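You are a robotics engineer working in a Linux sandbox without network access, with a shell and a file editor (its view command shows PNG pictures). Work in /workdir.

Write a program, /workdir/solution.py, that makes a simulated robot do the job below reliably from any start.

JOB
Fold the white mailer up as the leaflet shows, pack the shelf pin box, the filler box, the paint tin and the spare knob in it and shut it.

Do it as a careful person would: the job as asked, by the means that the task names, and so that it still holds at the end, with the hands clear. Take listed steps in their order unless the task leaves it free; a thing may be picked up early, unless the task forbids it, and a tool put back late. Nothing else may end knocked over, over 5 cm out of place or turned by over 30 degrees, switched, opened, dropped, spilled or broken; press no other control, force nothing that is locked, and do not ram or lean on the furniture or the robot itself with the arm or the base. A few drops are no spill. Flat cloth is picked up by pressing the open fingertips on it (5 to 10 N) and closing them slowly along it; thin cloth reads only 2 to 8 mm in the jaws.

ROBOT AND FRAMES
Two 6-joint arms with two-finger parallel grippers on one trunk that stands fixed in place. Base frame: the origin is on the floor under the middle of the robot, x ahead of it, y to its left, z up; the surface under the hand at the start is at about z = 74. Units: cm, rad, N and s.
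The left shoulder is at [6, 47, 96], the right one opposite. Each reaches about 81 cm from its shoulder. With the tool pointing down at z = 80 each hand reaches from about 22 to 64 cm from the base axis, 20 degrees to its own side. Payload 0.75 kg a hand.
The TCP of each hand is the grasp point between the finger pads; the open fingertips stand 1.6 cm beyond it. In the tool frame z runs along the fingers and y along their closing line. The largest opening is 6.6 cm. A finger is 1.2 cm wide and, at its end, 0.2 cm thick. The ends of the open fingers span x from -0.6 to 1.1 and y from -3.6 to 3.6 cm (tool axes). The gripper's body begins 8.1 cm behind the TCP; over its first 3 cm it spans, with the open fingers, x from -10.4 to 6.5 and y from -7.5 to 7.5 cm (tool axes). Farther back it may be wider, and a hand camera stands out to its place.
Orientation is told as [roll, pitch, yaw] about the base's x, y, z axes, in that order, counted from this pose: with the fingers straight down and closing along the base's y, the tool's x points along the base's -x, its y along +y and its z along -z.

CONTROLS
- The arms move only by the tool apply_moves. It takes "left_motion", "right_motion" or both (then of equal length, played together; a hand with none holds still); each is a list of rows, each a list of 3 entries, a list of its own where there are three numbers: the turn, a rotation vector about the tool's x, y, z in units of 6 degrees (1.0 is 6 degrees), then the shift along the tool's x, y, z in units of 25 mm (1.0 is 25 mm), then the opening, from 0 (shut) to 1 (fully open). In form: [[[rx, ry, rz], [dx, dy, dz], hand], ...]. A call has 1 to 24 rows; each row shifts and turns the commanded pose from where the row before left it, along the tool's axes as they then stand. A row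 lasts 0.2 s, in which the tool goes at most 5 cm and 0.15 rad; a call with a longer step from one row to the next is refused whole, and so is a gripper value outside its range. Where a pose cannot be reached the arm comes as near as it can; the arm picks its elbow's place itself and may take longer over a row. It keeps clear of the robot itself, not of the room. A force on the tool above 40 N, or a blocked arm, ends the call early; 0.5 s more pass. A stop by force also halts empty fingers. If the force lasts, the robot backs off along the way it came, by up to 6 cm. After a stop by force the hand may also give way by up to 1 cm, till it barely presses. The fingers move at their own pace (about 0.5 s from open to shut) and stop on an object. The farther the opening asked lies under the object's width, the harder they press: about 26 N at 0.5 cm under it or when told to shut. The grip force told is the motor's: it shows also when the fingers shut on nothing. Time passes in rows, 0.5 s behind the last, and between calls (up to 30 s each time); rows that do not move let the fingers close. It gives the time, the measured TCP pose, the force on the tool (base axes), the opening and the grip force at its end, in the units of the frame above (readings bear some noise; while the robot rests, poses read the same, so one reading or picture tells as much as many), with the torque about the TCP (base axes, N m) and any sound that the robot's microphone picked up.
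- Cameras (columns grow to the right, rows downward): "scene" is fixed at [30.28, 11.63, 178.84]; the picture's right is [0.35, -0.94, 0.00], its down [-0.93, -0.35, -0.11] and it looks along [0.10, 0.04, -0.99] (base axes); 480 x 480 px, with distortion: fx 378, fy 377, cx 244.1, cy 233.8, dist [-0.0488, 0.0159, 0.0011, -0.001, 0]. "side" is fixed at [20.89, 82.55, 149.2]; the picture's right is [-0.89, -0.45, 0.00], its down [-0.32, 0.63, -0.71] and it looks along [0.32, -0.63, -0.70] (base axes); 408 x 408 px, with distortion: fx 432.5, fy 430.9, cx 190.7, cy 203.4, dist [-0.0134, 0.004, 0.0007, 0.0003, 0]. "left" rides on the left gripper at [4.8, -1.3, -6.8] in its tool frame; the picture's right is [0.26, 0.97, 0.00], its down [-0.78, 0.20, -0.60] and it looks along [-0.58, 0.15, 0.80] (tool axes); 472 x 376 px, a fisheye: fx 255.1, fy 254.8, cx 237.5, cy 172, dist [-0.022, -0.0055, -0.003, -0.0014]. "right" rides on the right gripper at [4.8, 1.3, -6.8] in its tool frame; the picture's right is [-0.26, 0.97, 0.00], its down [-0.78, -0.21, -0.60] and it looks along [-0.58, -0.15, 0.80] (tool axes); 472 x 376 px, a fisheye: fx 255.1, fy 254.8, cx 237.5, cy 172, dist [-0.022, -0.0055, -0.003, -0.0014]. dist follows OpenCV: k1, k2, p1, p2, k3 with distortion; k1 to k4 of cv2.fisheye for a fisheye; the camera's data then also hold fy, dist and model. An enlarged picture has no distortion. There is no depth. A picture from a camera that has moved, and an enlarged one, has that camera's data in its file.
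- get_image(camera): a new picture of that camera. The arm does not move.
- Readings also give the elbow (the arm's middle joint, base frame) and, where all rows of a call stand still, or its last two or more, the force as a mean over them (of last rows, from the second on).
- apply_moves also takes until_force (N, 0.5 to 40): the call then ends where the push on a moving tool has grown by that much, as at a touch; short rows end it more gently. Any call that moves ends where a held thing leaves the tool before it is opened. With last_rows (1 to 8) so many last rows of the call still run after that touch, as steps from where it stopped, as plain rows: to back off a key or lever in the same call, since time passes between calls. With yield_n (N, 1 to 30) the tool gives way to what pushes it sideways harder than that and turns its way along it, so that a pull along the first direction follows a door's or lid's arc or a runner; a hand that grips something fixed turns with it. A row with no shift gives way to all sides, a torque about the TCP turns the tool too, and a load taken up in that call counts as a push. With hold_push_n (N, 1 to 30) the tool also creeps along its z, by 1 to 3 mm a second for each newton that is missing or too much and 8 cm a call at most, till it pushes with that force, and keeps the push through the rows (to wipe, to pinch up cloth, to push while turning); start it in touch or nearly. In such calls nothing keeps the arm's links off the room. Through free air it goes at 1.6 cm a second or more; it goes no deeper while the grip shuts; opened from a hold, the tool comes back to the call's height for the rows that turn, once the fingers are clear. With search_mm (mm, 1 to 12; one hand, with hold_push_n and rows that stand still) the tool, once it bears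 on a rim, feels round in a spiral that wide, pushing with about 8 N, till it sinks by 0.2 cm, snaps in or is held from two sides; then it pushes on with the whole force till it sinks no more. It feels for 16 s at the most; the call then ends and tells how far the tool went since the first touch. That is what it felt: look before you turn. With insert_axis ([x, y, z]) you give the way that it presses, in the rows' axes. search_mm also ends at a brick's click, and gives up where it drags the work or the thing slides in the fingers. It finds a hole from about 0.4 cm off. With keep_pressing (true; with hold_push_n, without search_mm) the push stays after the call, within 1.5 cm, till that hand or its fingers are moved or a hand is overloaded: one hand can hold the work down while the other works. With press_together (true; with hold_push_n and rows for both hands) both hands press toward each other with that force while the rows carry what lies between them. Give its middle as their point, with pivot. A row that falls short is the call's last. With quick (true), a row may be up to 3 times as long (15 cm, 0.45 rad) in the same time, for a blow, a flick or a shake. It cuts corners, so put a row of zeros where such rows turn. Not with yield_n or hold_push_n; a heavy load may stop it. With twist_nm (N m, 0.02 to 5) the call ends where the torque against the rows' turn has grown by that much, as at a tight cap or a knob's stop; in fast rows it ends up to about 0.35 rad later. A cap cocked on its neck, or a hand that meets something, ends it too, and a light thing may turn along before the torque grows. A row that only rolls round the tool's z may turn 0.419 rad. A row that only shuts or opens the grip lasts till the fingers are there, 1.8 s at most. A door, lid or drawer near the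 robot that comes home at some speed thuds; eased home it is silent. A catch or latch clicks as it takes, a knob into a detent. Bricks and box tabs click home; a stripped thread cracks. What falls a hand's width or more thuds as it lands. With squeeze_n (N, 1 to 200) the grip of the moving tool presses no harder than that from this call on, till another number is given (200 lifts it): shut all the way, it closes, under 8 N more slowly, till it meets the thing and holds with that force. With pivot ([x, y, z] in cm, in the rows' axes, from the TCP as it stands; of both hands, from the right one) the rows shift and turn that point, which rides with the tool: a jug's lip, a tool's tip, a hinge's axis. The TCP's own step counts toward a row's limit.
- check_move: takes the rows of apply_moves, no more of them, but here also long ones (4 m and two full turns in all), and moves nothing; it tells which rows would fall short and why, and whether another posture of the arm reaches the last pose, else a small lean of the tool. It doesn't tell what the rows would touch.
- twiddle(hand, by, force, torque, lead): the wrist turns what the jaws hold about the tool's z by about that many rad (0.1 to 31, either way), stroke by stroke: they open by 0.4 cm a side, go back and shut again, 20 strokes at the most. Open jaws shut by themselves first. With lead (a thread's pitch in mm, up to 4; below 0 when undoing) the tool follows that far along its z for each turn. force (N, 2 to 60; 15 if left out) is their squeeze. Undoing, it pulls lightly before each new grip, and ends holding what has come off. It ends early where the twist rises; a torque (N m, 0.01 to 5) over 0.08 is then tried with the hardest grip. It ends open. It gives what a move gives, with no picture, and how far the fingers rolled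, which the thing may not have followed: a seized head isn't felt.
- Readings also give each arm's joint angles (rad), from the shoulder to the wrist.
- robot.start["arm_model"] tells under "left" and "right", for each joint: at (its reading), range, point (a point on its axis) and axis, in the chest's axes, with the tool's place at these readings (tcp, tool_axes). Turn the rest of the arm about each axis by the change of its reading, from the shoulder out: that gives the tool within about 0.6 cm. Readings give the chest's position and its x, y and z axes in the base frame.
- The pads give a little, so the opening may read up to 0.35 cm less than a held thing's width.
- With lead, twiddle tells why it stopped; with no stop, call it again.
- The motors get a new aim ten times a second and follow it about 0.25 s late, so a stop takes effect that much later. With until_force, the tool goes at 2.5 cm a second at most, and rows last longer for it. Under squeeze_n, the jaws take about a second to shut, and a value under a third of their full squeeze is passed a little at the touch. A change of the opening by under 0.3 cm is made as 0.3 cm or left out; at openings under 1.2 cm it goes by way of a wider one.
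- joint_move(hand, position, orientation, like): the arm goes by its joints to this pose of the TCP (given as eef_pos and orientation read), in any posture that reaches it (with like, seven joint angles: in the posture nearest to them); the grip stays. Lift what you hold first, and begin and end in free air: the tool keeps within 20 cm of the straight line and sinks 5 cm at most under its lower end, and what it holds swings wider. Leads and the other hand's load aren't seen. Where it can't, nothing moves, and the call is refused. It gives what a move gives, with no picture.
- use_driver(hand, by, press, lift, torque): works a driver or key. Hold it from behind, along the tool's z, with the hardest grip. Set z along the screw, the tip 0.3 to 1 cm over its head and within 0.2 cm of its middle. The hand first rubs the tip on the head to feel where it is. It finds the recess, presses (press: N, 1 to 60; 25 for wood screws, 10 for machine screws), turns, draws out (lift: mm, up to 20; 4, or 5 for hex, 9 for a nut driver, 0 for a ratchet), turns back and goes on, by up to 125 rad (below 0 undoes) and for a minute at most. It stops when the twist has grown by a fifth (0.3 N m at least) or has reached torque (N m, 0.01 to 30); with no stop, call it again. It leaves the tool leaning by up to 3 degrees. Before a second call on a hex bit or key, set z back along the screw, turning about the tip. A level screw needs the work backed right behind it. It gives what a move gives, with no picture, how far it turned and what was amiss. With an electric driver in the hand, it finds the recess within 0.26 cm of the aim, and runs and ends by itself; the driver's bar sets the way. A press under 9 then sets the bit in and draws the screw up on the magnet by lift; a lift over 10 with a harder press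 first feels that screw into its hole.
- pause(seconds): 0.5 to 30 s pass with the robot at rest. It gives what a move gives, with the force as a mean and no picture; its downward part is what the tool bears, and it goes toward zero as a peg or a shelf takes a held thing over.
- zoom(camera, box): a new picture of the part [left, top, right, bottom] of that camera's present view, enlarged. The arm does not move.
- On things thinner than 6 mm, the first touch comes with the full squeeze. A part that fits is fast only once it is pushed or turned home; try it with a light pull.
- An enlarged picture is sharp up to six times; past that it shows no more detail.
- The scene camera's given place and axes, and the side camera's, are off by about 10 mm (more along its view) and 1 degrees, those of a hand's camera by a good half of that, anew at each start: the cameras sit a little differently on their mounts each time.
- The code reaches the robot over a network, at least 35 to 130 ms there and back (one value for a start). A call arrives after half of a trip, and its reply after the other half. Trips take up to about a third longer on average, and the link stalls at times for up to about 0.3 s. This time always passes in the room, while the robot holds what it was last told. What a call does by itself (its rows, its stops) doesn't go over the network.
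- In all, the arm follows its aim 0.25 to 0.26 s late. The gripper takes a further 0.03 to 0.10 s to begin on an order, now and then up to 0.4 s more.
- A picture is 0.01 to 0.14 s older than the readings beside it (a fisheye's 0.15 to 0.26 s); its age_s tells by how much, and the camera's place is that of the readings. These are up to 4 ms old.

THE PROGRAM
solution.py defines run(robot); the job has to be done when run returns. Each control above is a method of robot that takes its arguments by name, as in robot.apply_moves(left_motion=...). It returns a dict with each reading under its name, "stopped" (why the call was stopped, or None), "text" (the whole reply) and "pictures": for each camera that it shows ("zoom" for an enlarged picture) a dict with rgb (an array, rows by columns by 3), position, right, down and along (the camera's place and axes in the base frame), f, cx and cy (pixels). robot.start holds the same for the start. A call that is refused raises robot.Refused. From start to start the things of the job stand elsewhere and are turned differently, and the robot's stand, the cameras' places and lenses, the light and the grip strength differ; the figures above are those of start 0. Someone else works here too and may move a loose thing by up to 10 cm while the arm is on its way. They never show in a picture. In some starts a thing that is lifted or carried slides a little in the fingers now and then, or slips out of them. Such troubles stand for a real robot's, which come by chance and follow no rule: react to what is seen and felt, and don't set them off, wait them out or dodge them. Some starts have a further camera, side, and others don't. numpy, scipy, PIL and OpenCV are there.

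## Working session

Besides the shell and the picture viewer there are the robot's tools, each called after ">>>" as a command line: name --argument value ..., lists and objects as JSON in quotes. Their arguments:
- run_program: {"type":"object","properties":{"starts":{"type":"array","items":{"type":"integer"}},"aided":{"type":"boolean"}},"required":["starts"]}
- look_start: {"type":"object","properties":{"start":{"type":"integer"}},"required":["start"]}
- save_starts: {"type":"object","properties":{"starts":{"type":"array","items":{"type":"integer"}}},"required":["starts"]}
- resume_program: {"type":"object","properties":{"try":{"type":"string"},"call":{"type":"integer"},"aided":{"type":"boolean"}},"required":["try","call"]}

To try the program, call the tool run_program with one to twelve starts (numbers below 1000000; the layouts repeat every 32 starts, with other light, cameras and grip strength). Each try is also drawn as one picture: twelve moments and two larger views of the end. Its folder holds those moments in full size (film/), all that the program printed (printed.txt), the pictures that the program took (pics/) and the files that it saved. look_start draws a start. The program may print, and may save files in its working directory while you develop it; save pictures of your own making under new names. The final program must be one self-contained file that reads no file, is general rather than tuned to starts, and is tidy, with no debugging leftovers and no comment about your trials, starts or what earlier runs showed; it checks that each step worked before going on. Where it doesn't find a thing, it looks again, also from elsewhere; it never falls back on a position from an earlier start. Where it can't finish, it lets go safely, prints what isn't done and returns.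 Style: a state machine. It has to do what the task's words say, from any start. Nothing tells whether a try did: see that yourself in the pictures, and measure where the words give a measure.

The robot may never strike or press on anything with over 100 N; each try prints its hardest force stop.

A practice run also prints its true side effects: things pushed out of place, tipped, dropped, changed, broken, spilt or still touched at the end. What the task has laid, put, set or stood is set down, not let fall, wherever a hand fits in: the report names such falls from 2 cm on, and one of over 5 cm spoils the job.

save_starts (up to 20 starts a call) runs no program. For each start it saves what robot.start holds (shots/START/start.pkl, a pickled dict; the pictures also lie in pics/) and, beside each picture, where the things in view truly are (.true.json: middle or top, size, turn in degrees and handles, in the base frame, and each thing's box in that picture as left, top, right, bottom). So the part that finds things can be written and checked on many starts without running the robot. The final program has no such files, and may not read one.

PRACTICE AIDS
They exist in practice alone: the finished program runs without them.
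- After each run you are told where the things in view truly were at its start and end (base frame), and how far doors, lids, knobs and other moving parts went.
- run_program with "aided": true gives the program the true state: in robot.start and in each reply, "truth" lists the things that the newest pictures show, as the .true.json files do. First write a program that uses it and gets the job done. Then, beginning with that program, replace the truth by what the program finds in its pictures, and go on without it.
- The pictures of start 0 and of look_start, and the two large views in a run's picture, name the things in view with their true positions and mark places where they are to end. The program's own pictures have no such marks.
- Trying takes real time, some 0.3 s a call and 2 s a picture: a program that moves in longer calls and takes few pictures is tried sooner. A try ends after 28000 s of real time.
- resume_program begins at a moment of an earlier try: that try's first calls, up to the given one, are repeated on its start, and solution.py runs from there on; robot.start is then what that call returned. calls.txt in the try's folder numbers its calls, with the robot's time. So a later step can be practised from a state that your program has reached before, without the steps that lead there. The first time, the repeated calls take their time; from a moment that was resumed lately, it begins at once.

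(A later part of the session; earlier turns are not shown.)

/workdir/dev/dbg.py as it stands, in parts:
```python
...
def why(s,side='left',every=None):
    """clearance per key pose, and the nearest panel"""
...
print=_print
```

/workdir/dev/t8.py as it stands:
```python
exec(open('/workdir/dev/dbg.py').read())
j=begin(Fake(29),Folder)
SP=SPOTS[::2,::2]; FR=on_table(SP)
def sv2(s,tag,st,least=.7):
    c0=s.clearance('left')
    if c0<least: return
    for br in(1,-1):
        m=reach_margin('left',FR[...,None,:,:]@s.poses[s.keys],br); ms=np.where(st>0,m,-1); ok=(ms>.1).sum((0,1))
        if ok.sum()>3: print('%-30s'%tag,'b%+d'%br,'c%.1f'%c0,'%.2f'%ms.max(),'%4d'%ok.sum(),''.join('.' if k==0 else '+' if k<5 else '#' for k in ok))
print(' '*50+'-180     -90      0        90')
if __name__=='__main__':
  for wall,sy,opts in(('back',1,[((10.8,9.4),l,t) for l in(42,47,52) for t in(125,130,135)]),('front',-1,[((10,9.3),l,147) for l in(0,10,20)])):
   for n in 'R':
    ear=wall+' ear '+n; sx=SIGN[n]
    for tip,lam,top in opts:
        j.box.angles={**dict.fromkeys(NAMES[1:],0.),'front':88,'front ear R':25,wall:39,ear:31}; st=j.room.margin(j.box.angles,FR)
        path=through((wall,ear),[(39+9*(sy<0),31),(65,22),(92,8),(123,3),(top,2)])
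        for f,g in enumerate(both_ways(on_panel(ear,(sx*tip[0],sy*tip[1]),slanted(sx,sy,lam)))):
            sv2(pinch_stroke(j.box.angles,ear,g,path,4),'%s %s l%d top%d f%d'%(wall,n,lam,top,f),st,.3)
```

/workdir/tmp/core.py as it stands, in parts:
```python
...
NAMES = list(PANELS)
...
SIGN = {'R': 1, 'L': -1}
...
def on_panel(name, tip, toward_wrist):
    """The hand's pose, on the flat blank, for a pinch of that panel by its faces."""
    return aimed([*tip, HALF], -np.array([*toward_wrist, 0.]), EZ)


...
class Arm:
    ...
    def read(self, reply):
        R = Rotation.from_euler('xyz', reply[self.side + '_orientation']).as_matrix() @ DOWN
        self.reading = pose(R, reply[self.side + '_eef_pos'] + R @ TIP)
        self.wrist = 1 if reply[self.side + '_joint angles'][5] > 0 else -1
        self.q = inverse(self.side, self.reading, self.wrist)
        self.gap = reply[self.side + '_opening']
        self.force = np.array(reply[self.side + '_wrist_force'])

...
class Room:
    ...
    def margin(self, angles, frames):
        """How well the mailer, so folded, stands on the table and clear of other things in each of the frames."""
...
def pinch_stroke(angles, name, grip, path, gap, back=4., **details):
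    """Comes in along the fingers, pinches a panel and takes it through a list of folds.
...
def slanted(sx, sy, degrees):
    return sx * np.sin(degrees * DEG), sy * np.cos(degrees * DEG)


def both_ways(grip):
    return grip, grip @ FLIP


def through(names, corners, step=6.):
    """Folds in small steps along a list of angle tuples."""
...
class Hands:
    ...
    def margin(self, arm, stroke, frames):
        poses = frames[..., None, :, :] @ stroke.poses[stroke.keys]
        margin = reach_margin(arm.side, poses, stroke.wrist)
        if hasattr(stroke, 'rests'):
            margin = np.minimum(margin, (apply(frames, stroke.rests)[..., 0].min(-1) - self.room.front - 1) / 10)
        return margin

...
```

```bash
cd /workdir && cut -c1-170 $(ls -d runs/* | tail -1)/log.txt
```

```text
begin TRUE [46.4, 25.6, 74.1] -66 
  look10  0.91/225 est [46.  25.3] -64  TRUE [46.4, 25.6, 74.1] -66 
pry front ear L
  look12  0.87/198 est [46.2 25.2] -65  TRUE [46.4, 25.6, 74.1] -66 
  look16  0.83/182 est [46.3 25.1] -65  TRUE [46.5, 25.6, 74.2] -66 
    miss out 0.56 along -0.47 z 0.02 tilt 0.1 F [-8.  0. 23.] push 2
  lifted@20 gap 2.58 Fz 3 TRUE [46.1, 26.1, 74.2] -67 
  look22  0.88/204 est [46.  25.6] -67  TRUE [46.1, 26.1, 74.2] -67 
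pry front ear L
  look24  0.90/201 est [46.  25.5] -67 feL=2 TRUE [46.1, 26.1, 74.2] -67 
  look28  0.83/183 est [46.1 25.6] -67 feL=2 TRUE [46.2, 26.1, 74.2] -67 
    miss out 0.37 along -0.60 z 0.02 tilt 0.2 F [-6.  4. 20.] push 4
  lifted@32 gap 4.65 Fz 13 TRUE [46.2, 26.2, 74.2] -67 feL=39
  look34  0.81/176 est [46.1 25.7] -67 feL=17 TRUE [46.3, 26.1, 74.2] -67 feL=18
pry front ear L
  look36  0.84/177 est [46.1 25.5] -67 feL=18 TRUE [46.3, 26.1, 74.2] -67 feL=18
  look40  0.78/158 est [46.2 25.6] -67 feL=18 TRUE [46.3, 26.1, 74.2] -67 feL=18
    miss out 0.19 along -0.54 z 0.02 tilt 0.2 F [-4.  5. 20.] push 5
  lifted@44 gap 4.28 Fz 14 TRUE [46.3, 26.3, 74.2] -66 feL=57
  look46  0.80/171 est [46.1 25.7] -66 feL=30 TRUE [46.4, 26.2, 74.2] -66 feL=29
drag by front ear L to [  42.   26. -110.]
  look51  0.84/210 est [46.3 25.5] -66 feL=29 TRUE [46.4, 26.2, 74.2] -66 feL=29
  look57  0.82/213 est [41.5 25.1] -110 feL=29 TRUE [41.7, 26.1, 74.2] -109 feL=30
bend front ear L 1
  look62  0.70/146 est [41.8 25.4] -109 feL=29 TRUE [41.7, 26.1, 74.2] -109 feL=30
  pinched@65 gap 0.39 Fz 12 TRUE [41.5, 25.2, 74.2] -109 feL=42
  peak@68 gap 0.30 Fz 14 TRUE [40.9, 25.4, 74.2] -114 tilt 1 F=66 feL=44
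  eased@70 gap 0.25 Fz 1 TRUE [41.2, 25.6, 74.2] -111 F=35 feL=35
  look73  0.82/176 est [41.2 24.7] -111 F=35 feL=29 TRUE [41.2, 25.6, 74.2] -111 F=35 feL=30
drag by front ear L to [ 54.  52. -50.]
  look75  0.82/127 est [41.3 24.8] -111 F=35 feL=29 TRUE [41.2, 25.6, 74.2] -111 F=35 feL=30
  look82  0.83/125 est [54. 52.] -50 F=34 feL=28 TRUE [53.6, 52.7, 74.2] -50 F=34 feL=29
drag by front to [56. 56. 20.]
  look87  0.71/97 est [53.8 52. ] -50 F=34 feL=29 TRUE [53.6, 52.7, 74.2] -50 F=34 feL=29
  look93  0.68/87 est [55.6 56.3] 20 F=36 feL=29 TRUE [55.6, 57.1, 74.2] 20 F=36 feL=29
bend front ear L -1
  look99  0.70/86 est [55.6 56.4] 20 F=37 feL=29 TRUE [55.6, 57.1, 74.2] 20 F=36 feL=29
  pinched@102 gap 0.20 Fz 3 TRUE [55.7, 57.0, 74.2] 20 F=35 feL=29
  handover@105 gap 0.21 Fz 16 TRUE [55.1, 56.9, 74.2] 20 F=132 feL=2
  peak@108 gap 2.23 Fz 1 TRUE [54.6, 58.4, 74.2] 14 F=75 feL=35
  eased@110 gap 2.16 Fz -6 TRUE [54.8, 59.1, 74.2] 17 F=64 feL=20
  look113  0.62/88 est [54.8 58.1] 17 F=86 feL=16 TRUE [54.8, 59.1, 74.2] 17 F=64 feL=20
pry back ear L
  look119  0.61/125 est [55.  58.1] 17 F=82 feL=15 TRUE [54.8, 59.1, 74.2] 17 F=64 feL=20
  look123 FAIL 0.54/103 est [55.  58.1] 17 F=82 feL=15 TRUE [54.9, 59.2, 74.2] 17 F=64 feL=20
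TROUBLE the mailer is not where it was expected
  trouble@124 gap 6.60 Fz 18 TRUE [54.9, 59.2, 74.2] 17 F=64 feL=20
  look129  0.66/208 est [54.9 57.9] 17 F=82 feL=15 TRUE [54.6, 59.1, 74.2] 17 F=64 feL=20
pry back ear L
  look131  0.62/125 est [55. 58.] 17 F=82 feL=15 beL=2 TRUE [54.6, 59.1, 74.2] 17 F=64 feL=20
  look135  0.58/109 est [55.1 58.1] 17 F=81 feL=13 beL=2 TRUE [54.7, 59.1, 74.2] 17 F=64 feL=20
    miss out 0.64 along -0.15 z 0.09 tilt 0.5 F [-6. -1. 18.] push 9
  lifted@139 gap 4.73 Fz 16 TRUE [54.5, 59.1, 74.2] 17 F=64 feL=20 beL=40
  look141  0.62/114 est [54.9 58.3] 17 F=78 feL=12 beL=18 TRUE [54.5, 59.1, 74.1] 17 F=64 feL=20 beL=18
pry back ear L
  look143  0.63/126 est [54.9 58.2] 17 F=76 feL=9 beL=18 TRUE [54.5, 59.1, 74.1] 17 F=64 feL=20 beL=18
  look147 FAIL 0.50/94 est [54.9 58.2] 17 F=76 feL=9 beL=18 TRUE [54.5, 59.1, 74.1] 17 F=64 feL=20 beL=18
TROUBLE the mailer is not where it was expected
  trouble@148 gap 6.60 Fz 20 TRUE [54.5, 59.1, 74.1] 17 F=64 feL=20 beL=18
  look153  0.68/216 est [54.6 58. ] 17 F=75 feL=9 beL=15 TRUE [54.5, 59.1, 74.2] 17 F=64 feL=20 beL=18
pry back ear L
  look155  0.66/133 est [54.9 58.1] 17 F=73 feL=8 beL=18 TRUE [54.5, 59.1, 74.2] 17 F=64 feL=20 beL=18
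  look159 FAIL 0.53/101 est [54.9 58.1] 17 F=73 feL=8 beL=18 TRUE [54.5, 59.1, 74.2] 17 F=64 feL=20 beL=18
TROUBLE the mailer is not where it was expected
  trouble@160 gap 6.60 Fz 20 TRUE [54.5, 59.1, 74.2] 17 F=64 feL=20 beL=18
  look165  0.80/252 est [54.4 57.8] 18 F=65 feL=8 beL=14 TRUE [54.2, 59.0, 74.1] 18 F=64 feL=20 beL=18
pry back ear L
  look167  0.66/139 est [54.5 58. ] 17 F=65 feL=9 beL=18 TRUE [54.2, 59.0, 74.1] 18 F=64 feL=20 beL=18
  look171  0.59/113 est [54.6 58. ] 17 F=65 feL=9 beL=18 TRUE [54.3, 59.0, 74.2] 18 F=64 feL=20 beL=18
    miss out 0.57 along -0.13 z 0.04 tilt 0.3 F [-3. -1. 18.] push 9
  lifted@175 gap 4.36 Fz 18 TRUE [54.0, 59.0, 74.2] 18 F=64 feL=20 beL=57
  look177  0.64/121 est [54.3 58.3] 18 F=66 feL=11 beL=30 TRUE [54.0, 59.2, 74.2] 18 F=64 feL=20 beL=29
drag by front ear L to [54. 58. 80.]
  look180  0.84/128 est [54.2 58.4] 17 F=66 feL=11 beL=28 TRUE [54.0, 59.2, 74.2] 18 F=64 feL=20 beL=29
  look186  0.83/119 est [54.5 58.9] 78 F=66 feL=11 beL=28 TRUE [54.4, 59.6, 74.2] 78 F=64 feL=14 beL=29
bend back ear L 1
  look189  0.59/126 est [54.7 58.9] 78 F=65 feL=13 beL=29 TRUE [54.4, 59.6, 74.2] 78 F=64 feL=14 beL=29
  pinched@192 gap 0.24 Fz 9 TRUE [54.6, 60.3, 74.2] 78 F=64 feL=14 beL=47
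  peak@195 gap 0.28 Fz 16 TRUE [54.3, 60.2, 74.2] 81 F=64 B=66 feL=14 beL=48
  eased@197 gap 0.21 Fz 1 TRUE [54.3, 59.9, 74.2] 79 F=64 B=36 feL=14 beL=38
  look200  0.76/142 est [54.5 59.1] 79 F=65 B=37 feL=15 beL=31 TRUE [54.3, 59.9, 74.1] 79 F=64 B=32 feL=14 beL=30
drag by front ear L to [54. 62. 70.]
  look203  0.84/108 est [54.6 58.9] 78 F=64 B=32 feL=14 beL=30 TRUE [54.3, 59.9, 74.1] 79 F=64 B=32 feL=14 beL=30
  look209  0.85/101 est [53.9 62.2] 71 F=64 B=32 feL=15 beL=30 TRUE [53.8, 62.9, 74.1] 72 F=65 B=32 feL=15 beL=30
bend back ear L -1
  look215  0.71/127 est [54.1 62.1] 71 F=64 B=32 feL=15 beL=29 TRUE [53.8, 62.9, 74.1] 72 F=65 B=32 feL=15 beL=30
  pinched@218 gap 0.20 Fz 3 TRUE [54.0, 62.8, 74.1] 70 F=65 B=35 feL=15 beL=31
  handover@221 gap 0.21 Fz 16 TRUE [53.6, 62.8, 74.3] 71 tilt 1 F=65 B=132 feL=15 beL=5 oL=-3 tL=3
  peak@224 gap 2.21 Fz 2 TRUE [55.0, 62.4, 74.2] 78 F=64 B=73 feL=15 beL=36
  eased@226 gap 2.18 Fz -6 TRUE [54.8, 63.5, 74.2] 77 F=64 B=61 feL=15 beL=25
  look229 FAIL 0.48/97 est [54.1 62.1] 71 F=64 B=88 feL=15 beL=25 TRUE [54.8, 63.5, 74.2] 77 F=64 B=61 feL=15 beL=25
TROUBLE the mailer is not where it was expected
  trouble@230 gap 3.98 Fz -6 TRUE [54.8, 63.5, 74.2] 77 F=64 B=61 feL=15 beL=25
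  look235  0.71/208 est [55.2 62.6] 76 F=64 B=61 feL=15 beL=24 TRUE [54.8, 63.5, 74.2] 77 F=64 B=61 feL=15 beL=25
bend back ear L -1
  look240  0.67/113 est [55.  62.9] 76 F=64 B=61 feL=15 beL=24 TRUE [54.8, 63.5, 74.2] 77 F=64 B=61 feL=15 beL=25
  pinched@243 gap 0.20 Fz 3 TRUE [55.0, 63.6, 74.2] 78 F=64 B=60 feL=15 beL=24
  handover@245 gap 0.20 Fz 16 TRUE [54.9, 63.0, 74.2] 76 tilt 1 F=64 B=131 feL=15 beL=4 oL=-2 tL=2
  peak@248 gap 2.15 Fz 5 TRUE [56.3, 62.8, 74.1] 82 F=64 B=77 feL=15 beL=34
  eased@250 gap 2.18 Fz -5 TRUE [56.2, 63.9, 74.1] 80 F=64 B=64 feL=15 beL=23
  look253  0.71/140 est [56.3 63.2] 80 F=64 B=65 feL=15 beL=25 TRUE [56.2, 63.9, 74.1] 80 F=64 B=64 feL=15 beL=23
drag by front ear L to [54. 62. 60.]
  look256  0.88/101 est [56.4 63. ] 80 F=63 B=65 feL=15 beL=23 TRUE [56.2, 63.9, 74.1] 80 F=64 B=64 feL=15 beL=23
  look262  0.84/92 est [54.2 61.7] 60 F=63 B=64 feL=15 beL=22 TRUE [54.2, 62.4, 74.1] 60 F=63 B=62 feL=14 beL=23
bend back ear L -1
  look265  0.72/147 est [54.2 61.8] 60 F=62 B=63 feL=15 beL=22 TRUE [54.2, 62.4, 74.1] 60 F=63 B=62 feL=14 beL=23
  pinched@268 gap 0.20 Fz 4 TRUE [54.3, 62.5, 74.2] 60 F=63 B=63 feL=14 beL=25
  handover@270 gap 0.21 Fz 17 TRUE [54.0, 62.6, 74.2] 62 F=63 B=131 feL=14 beL=2
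  peak@273 gap 2.20 Fz 3 TRUE [54.9, 62.1, 74.1] 67 F=63 B=79 feL=14 beL=36
  eased@275 gap 2.23 Fz -5 TRUE [55.3, 62.9, 74.1] 67 F=63 B=66 feL=14 beL=20
  look278  0.69/152 est [55.5 62.1] 66 F=63 B=67 feL=14 beL=25 TRUE [55.3, 62.9, 74.1] 67 F=63 B=66 feL=14 beL=20
```

View /workdir/runs/037_start29/m1.png

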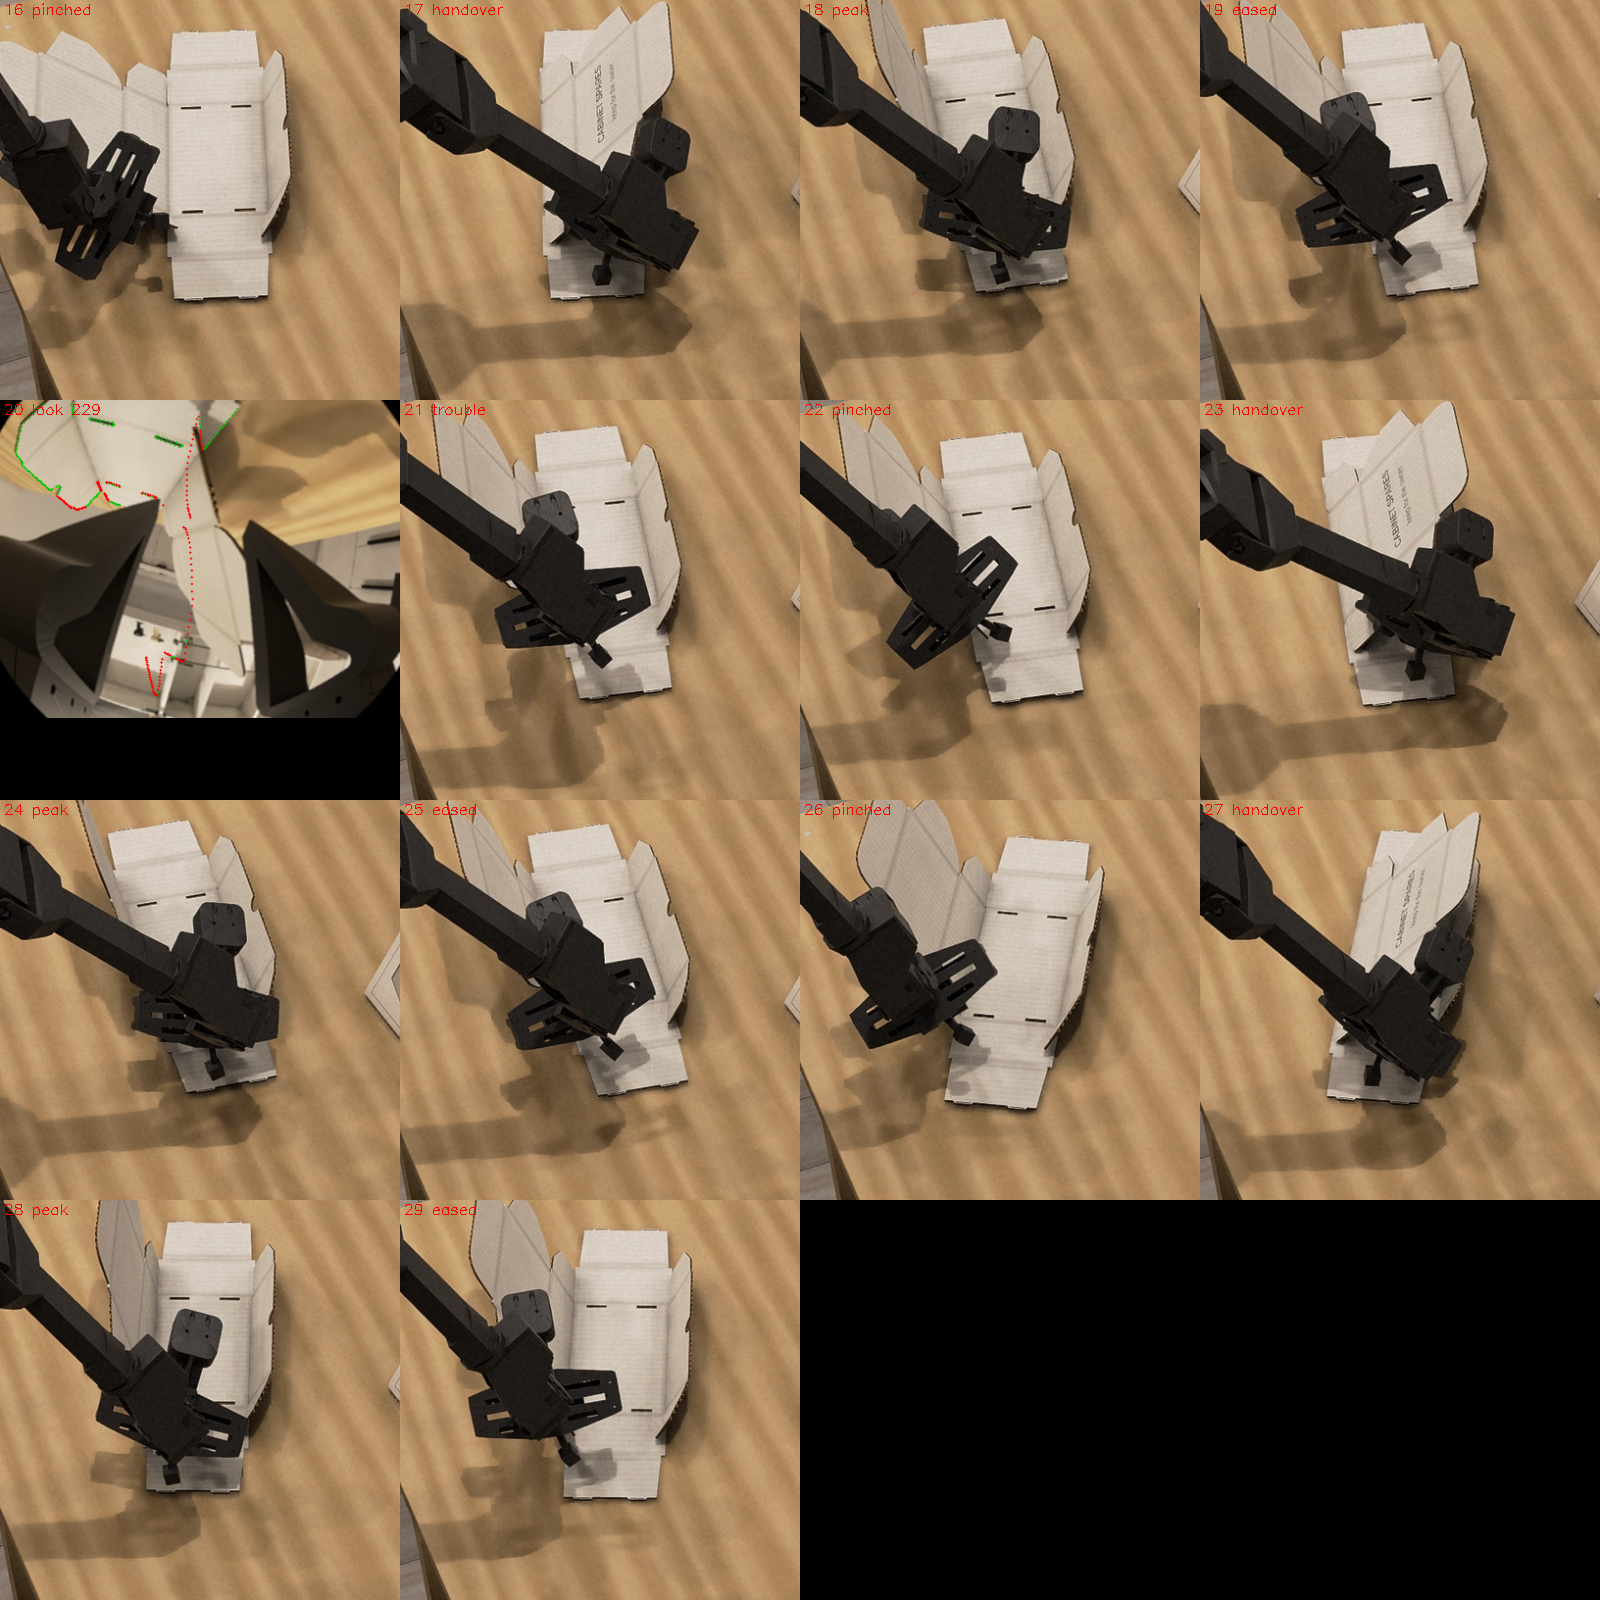

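```bash
cd /workdir
cat > dev/t11.py <<'EOF'
__name__='x'
exec(open('/workdir/dev/t8.py').read())
for wall,sy in(('back',1),):
  for n in 'R':
    ear=wall+' ear '+n; sx=SIGN[n]
    for tip in((11.2,9.3),(11.8,9.0)):
     for lam in(28,32,36,40):
      for top in(143,):
        j.box.angles={**dict.fromkeys(NAMES[1:],0.),'front':86,'front ear L':20,wall:38,ear:31}; st=j.room.margin(j.box.angles,FR)
        path=through((wall,ear),[(48,12),(65,5),(92,3),(top,1)])
        for f,g in enumerate(both_ways(on_panel(ear,(sx*tip[0],sy*tip[1]),slanted(sx,sy,lam)))):
            s=pinch_stroke(j.box.angles,ear,g,path,5.8)
            if f==0: w=why(s).split(); print(tip,lam,w[1],w[2],w[7],w[-2],w[-1])
            sv2(s,'%s %s l%d top%d f%d'%(wall,n,lam,top,f),st,-.6)
EOF
python dev/t11.py
```

```text
begin TRUE [46.4, 25.6, 74.1] -66 
                                                  -180     -90      0        90
(11.2, 9.3) 28 1:0.7b:T 3:-0.3b:T 10:-0.3b:T 18:-0.3b:T 19:-0.3b:T
back R l28 top143 f1           b+1 c-0.1 0.18   12 .....+.+#++.........................
(11.2, 9.3) 32 1:1.1f:wR 3:0.4f:wR 10:0.5b:T 18:0.5b:T 19:0.4f:feR
back R l32 top143 f1           b+1 c-0.1 0.18   25 .....+.##++...............+.++......
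(11.2, 9.3) 36 1:1.3f:wR 3:0.5f:wR 10:0.9f:wR 18:1.0f:wR 19:0.5table
back R l36 top143 f0           b-1 c0.5 0.19    7 .....+++............................
back R l36 top143 f1           b+1 c-0.1 0.19   37 .....+.###+...............+++++.....
(11.2, 9.3) 40 1:1.6f:wR 3:1.0f:wR 10:1.1f:wR 18:1.2f:wR 19:0.2table
back R l40 top143 f0           b-1 c0.2 0.26   18 ..+..#+++....................++.....
back R l40 top143 f1           b+1 c-0.3 0.23   42 .....++###+...............+++++.....
(11.8, 9.0) 28 1:1.0b:T 3:0.1b:T 10:0.1b:T 18:0.1b:T 19:0.1b:T
back R l28 top143 f1           b+1 c-0.1 0.18   12 .....+.+#++.........................
(11.8, 9.0) 32 1:1.4f:wR 3:0.7f:wR 10:0.9f:wR 18:1.1f:wR 19:0.6table
back R l32 top143 f0           b-1 c0.6 0.14    4 .....+++............................
back R l32 top143 f1           b+1 c-0.1 0.18   28 .....+.##++...............++++......
(11.8, 9.0) 36 1:1.8f:wR 3:1.2f:wR 10:1.3f:wR 18:1.4f:wR 19:0.3table
back R l36 top143 f0           b-1 c0.3 0.19    9 .....#++.....................+......
back R l36 top143 f1           b+1 c-0.1 0.20   37 .....++###+...............+++++.....
(11.8, 9.0) 40 1:2.2f:wR 3:1.7f:wR 10:1.7f:wR 18:1.2table 19:-0.0table
back R l40 top143 f0           b-1 c-0.0 0.25   22 +.+..#+++....................+++....
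back R l40 top143 f1           b+1 c-0.4 0.25   42 .....++###+...............+++++.....
```

```bash
cd /workdir && ls && ls src dev && wc -l src/*.py dev/*.py
```

```text
dev
log.txt
pics
runs
shots
solution.py
src
start0
tmp
dev:
b.sh
dbg.py
e1.py
e2.py
e3.py
ed.py
fake.py
fcal.py
hook.py
lib0.py
lib1.py
mont.py
probe.py
t1.py
t10.py
t11.py
t2.py
t3.py
t4.py
t5.py
t6.py
t7.py
t8.py
t9.py
top.py
vis0.py

src:
10_kin.py
20_model.py
30_vision.py
40_arm.py
45_room.py
50_plan.py
60_hands.py
70_fold.py
   193 src/10_kin.py
   127 src/20_model.py
   217 src/30_vision.py
   220 src/40_arm.py
    92 src/45_room.py
   122 src/50_plan.py
   246 src/60_hands.py
    87 src/70_fold.py
    22 dev/dbg.py
    16 dev/e1.py
    16 dev/e2.py
    14 dev/e3.py
     5 dev/ed.py
    37 dev/fake.py
    49 dev/fcal.py
    81 dev/hook.py
   185 dev/lib0.py
    96 dev/lib1.py
    15 dev/mont.py
    19 dev/probe.py
    13 dev/t1.py
     5 dev/t10.py
    14 dev/t11.py
    16 dev/t2.py
    38 dev/t3.py
    22 dev/t4.py
    10 dev/t5.py
    11 dev/t6.py
    29 dev/t7.py
    19 dev/t8.py
    15 dev/t9.py
    14 dev/top.py
   158 dev/vis0.py
  2223 total
```

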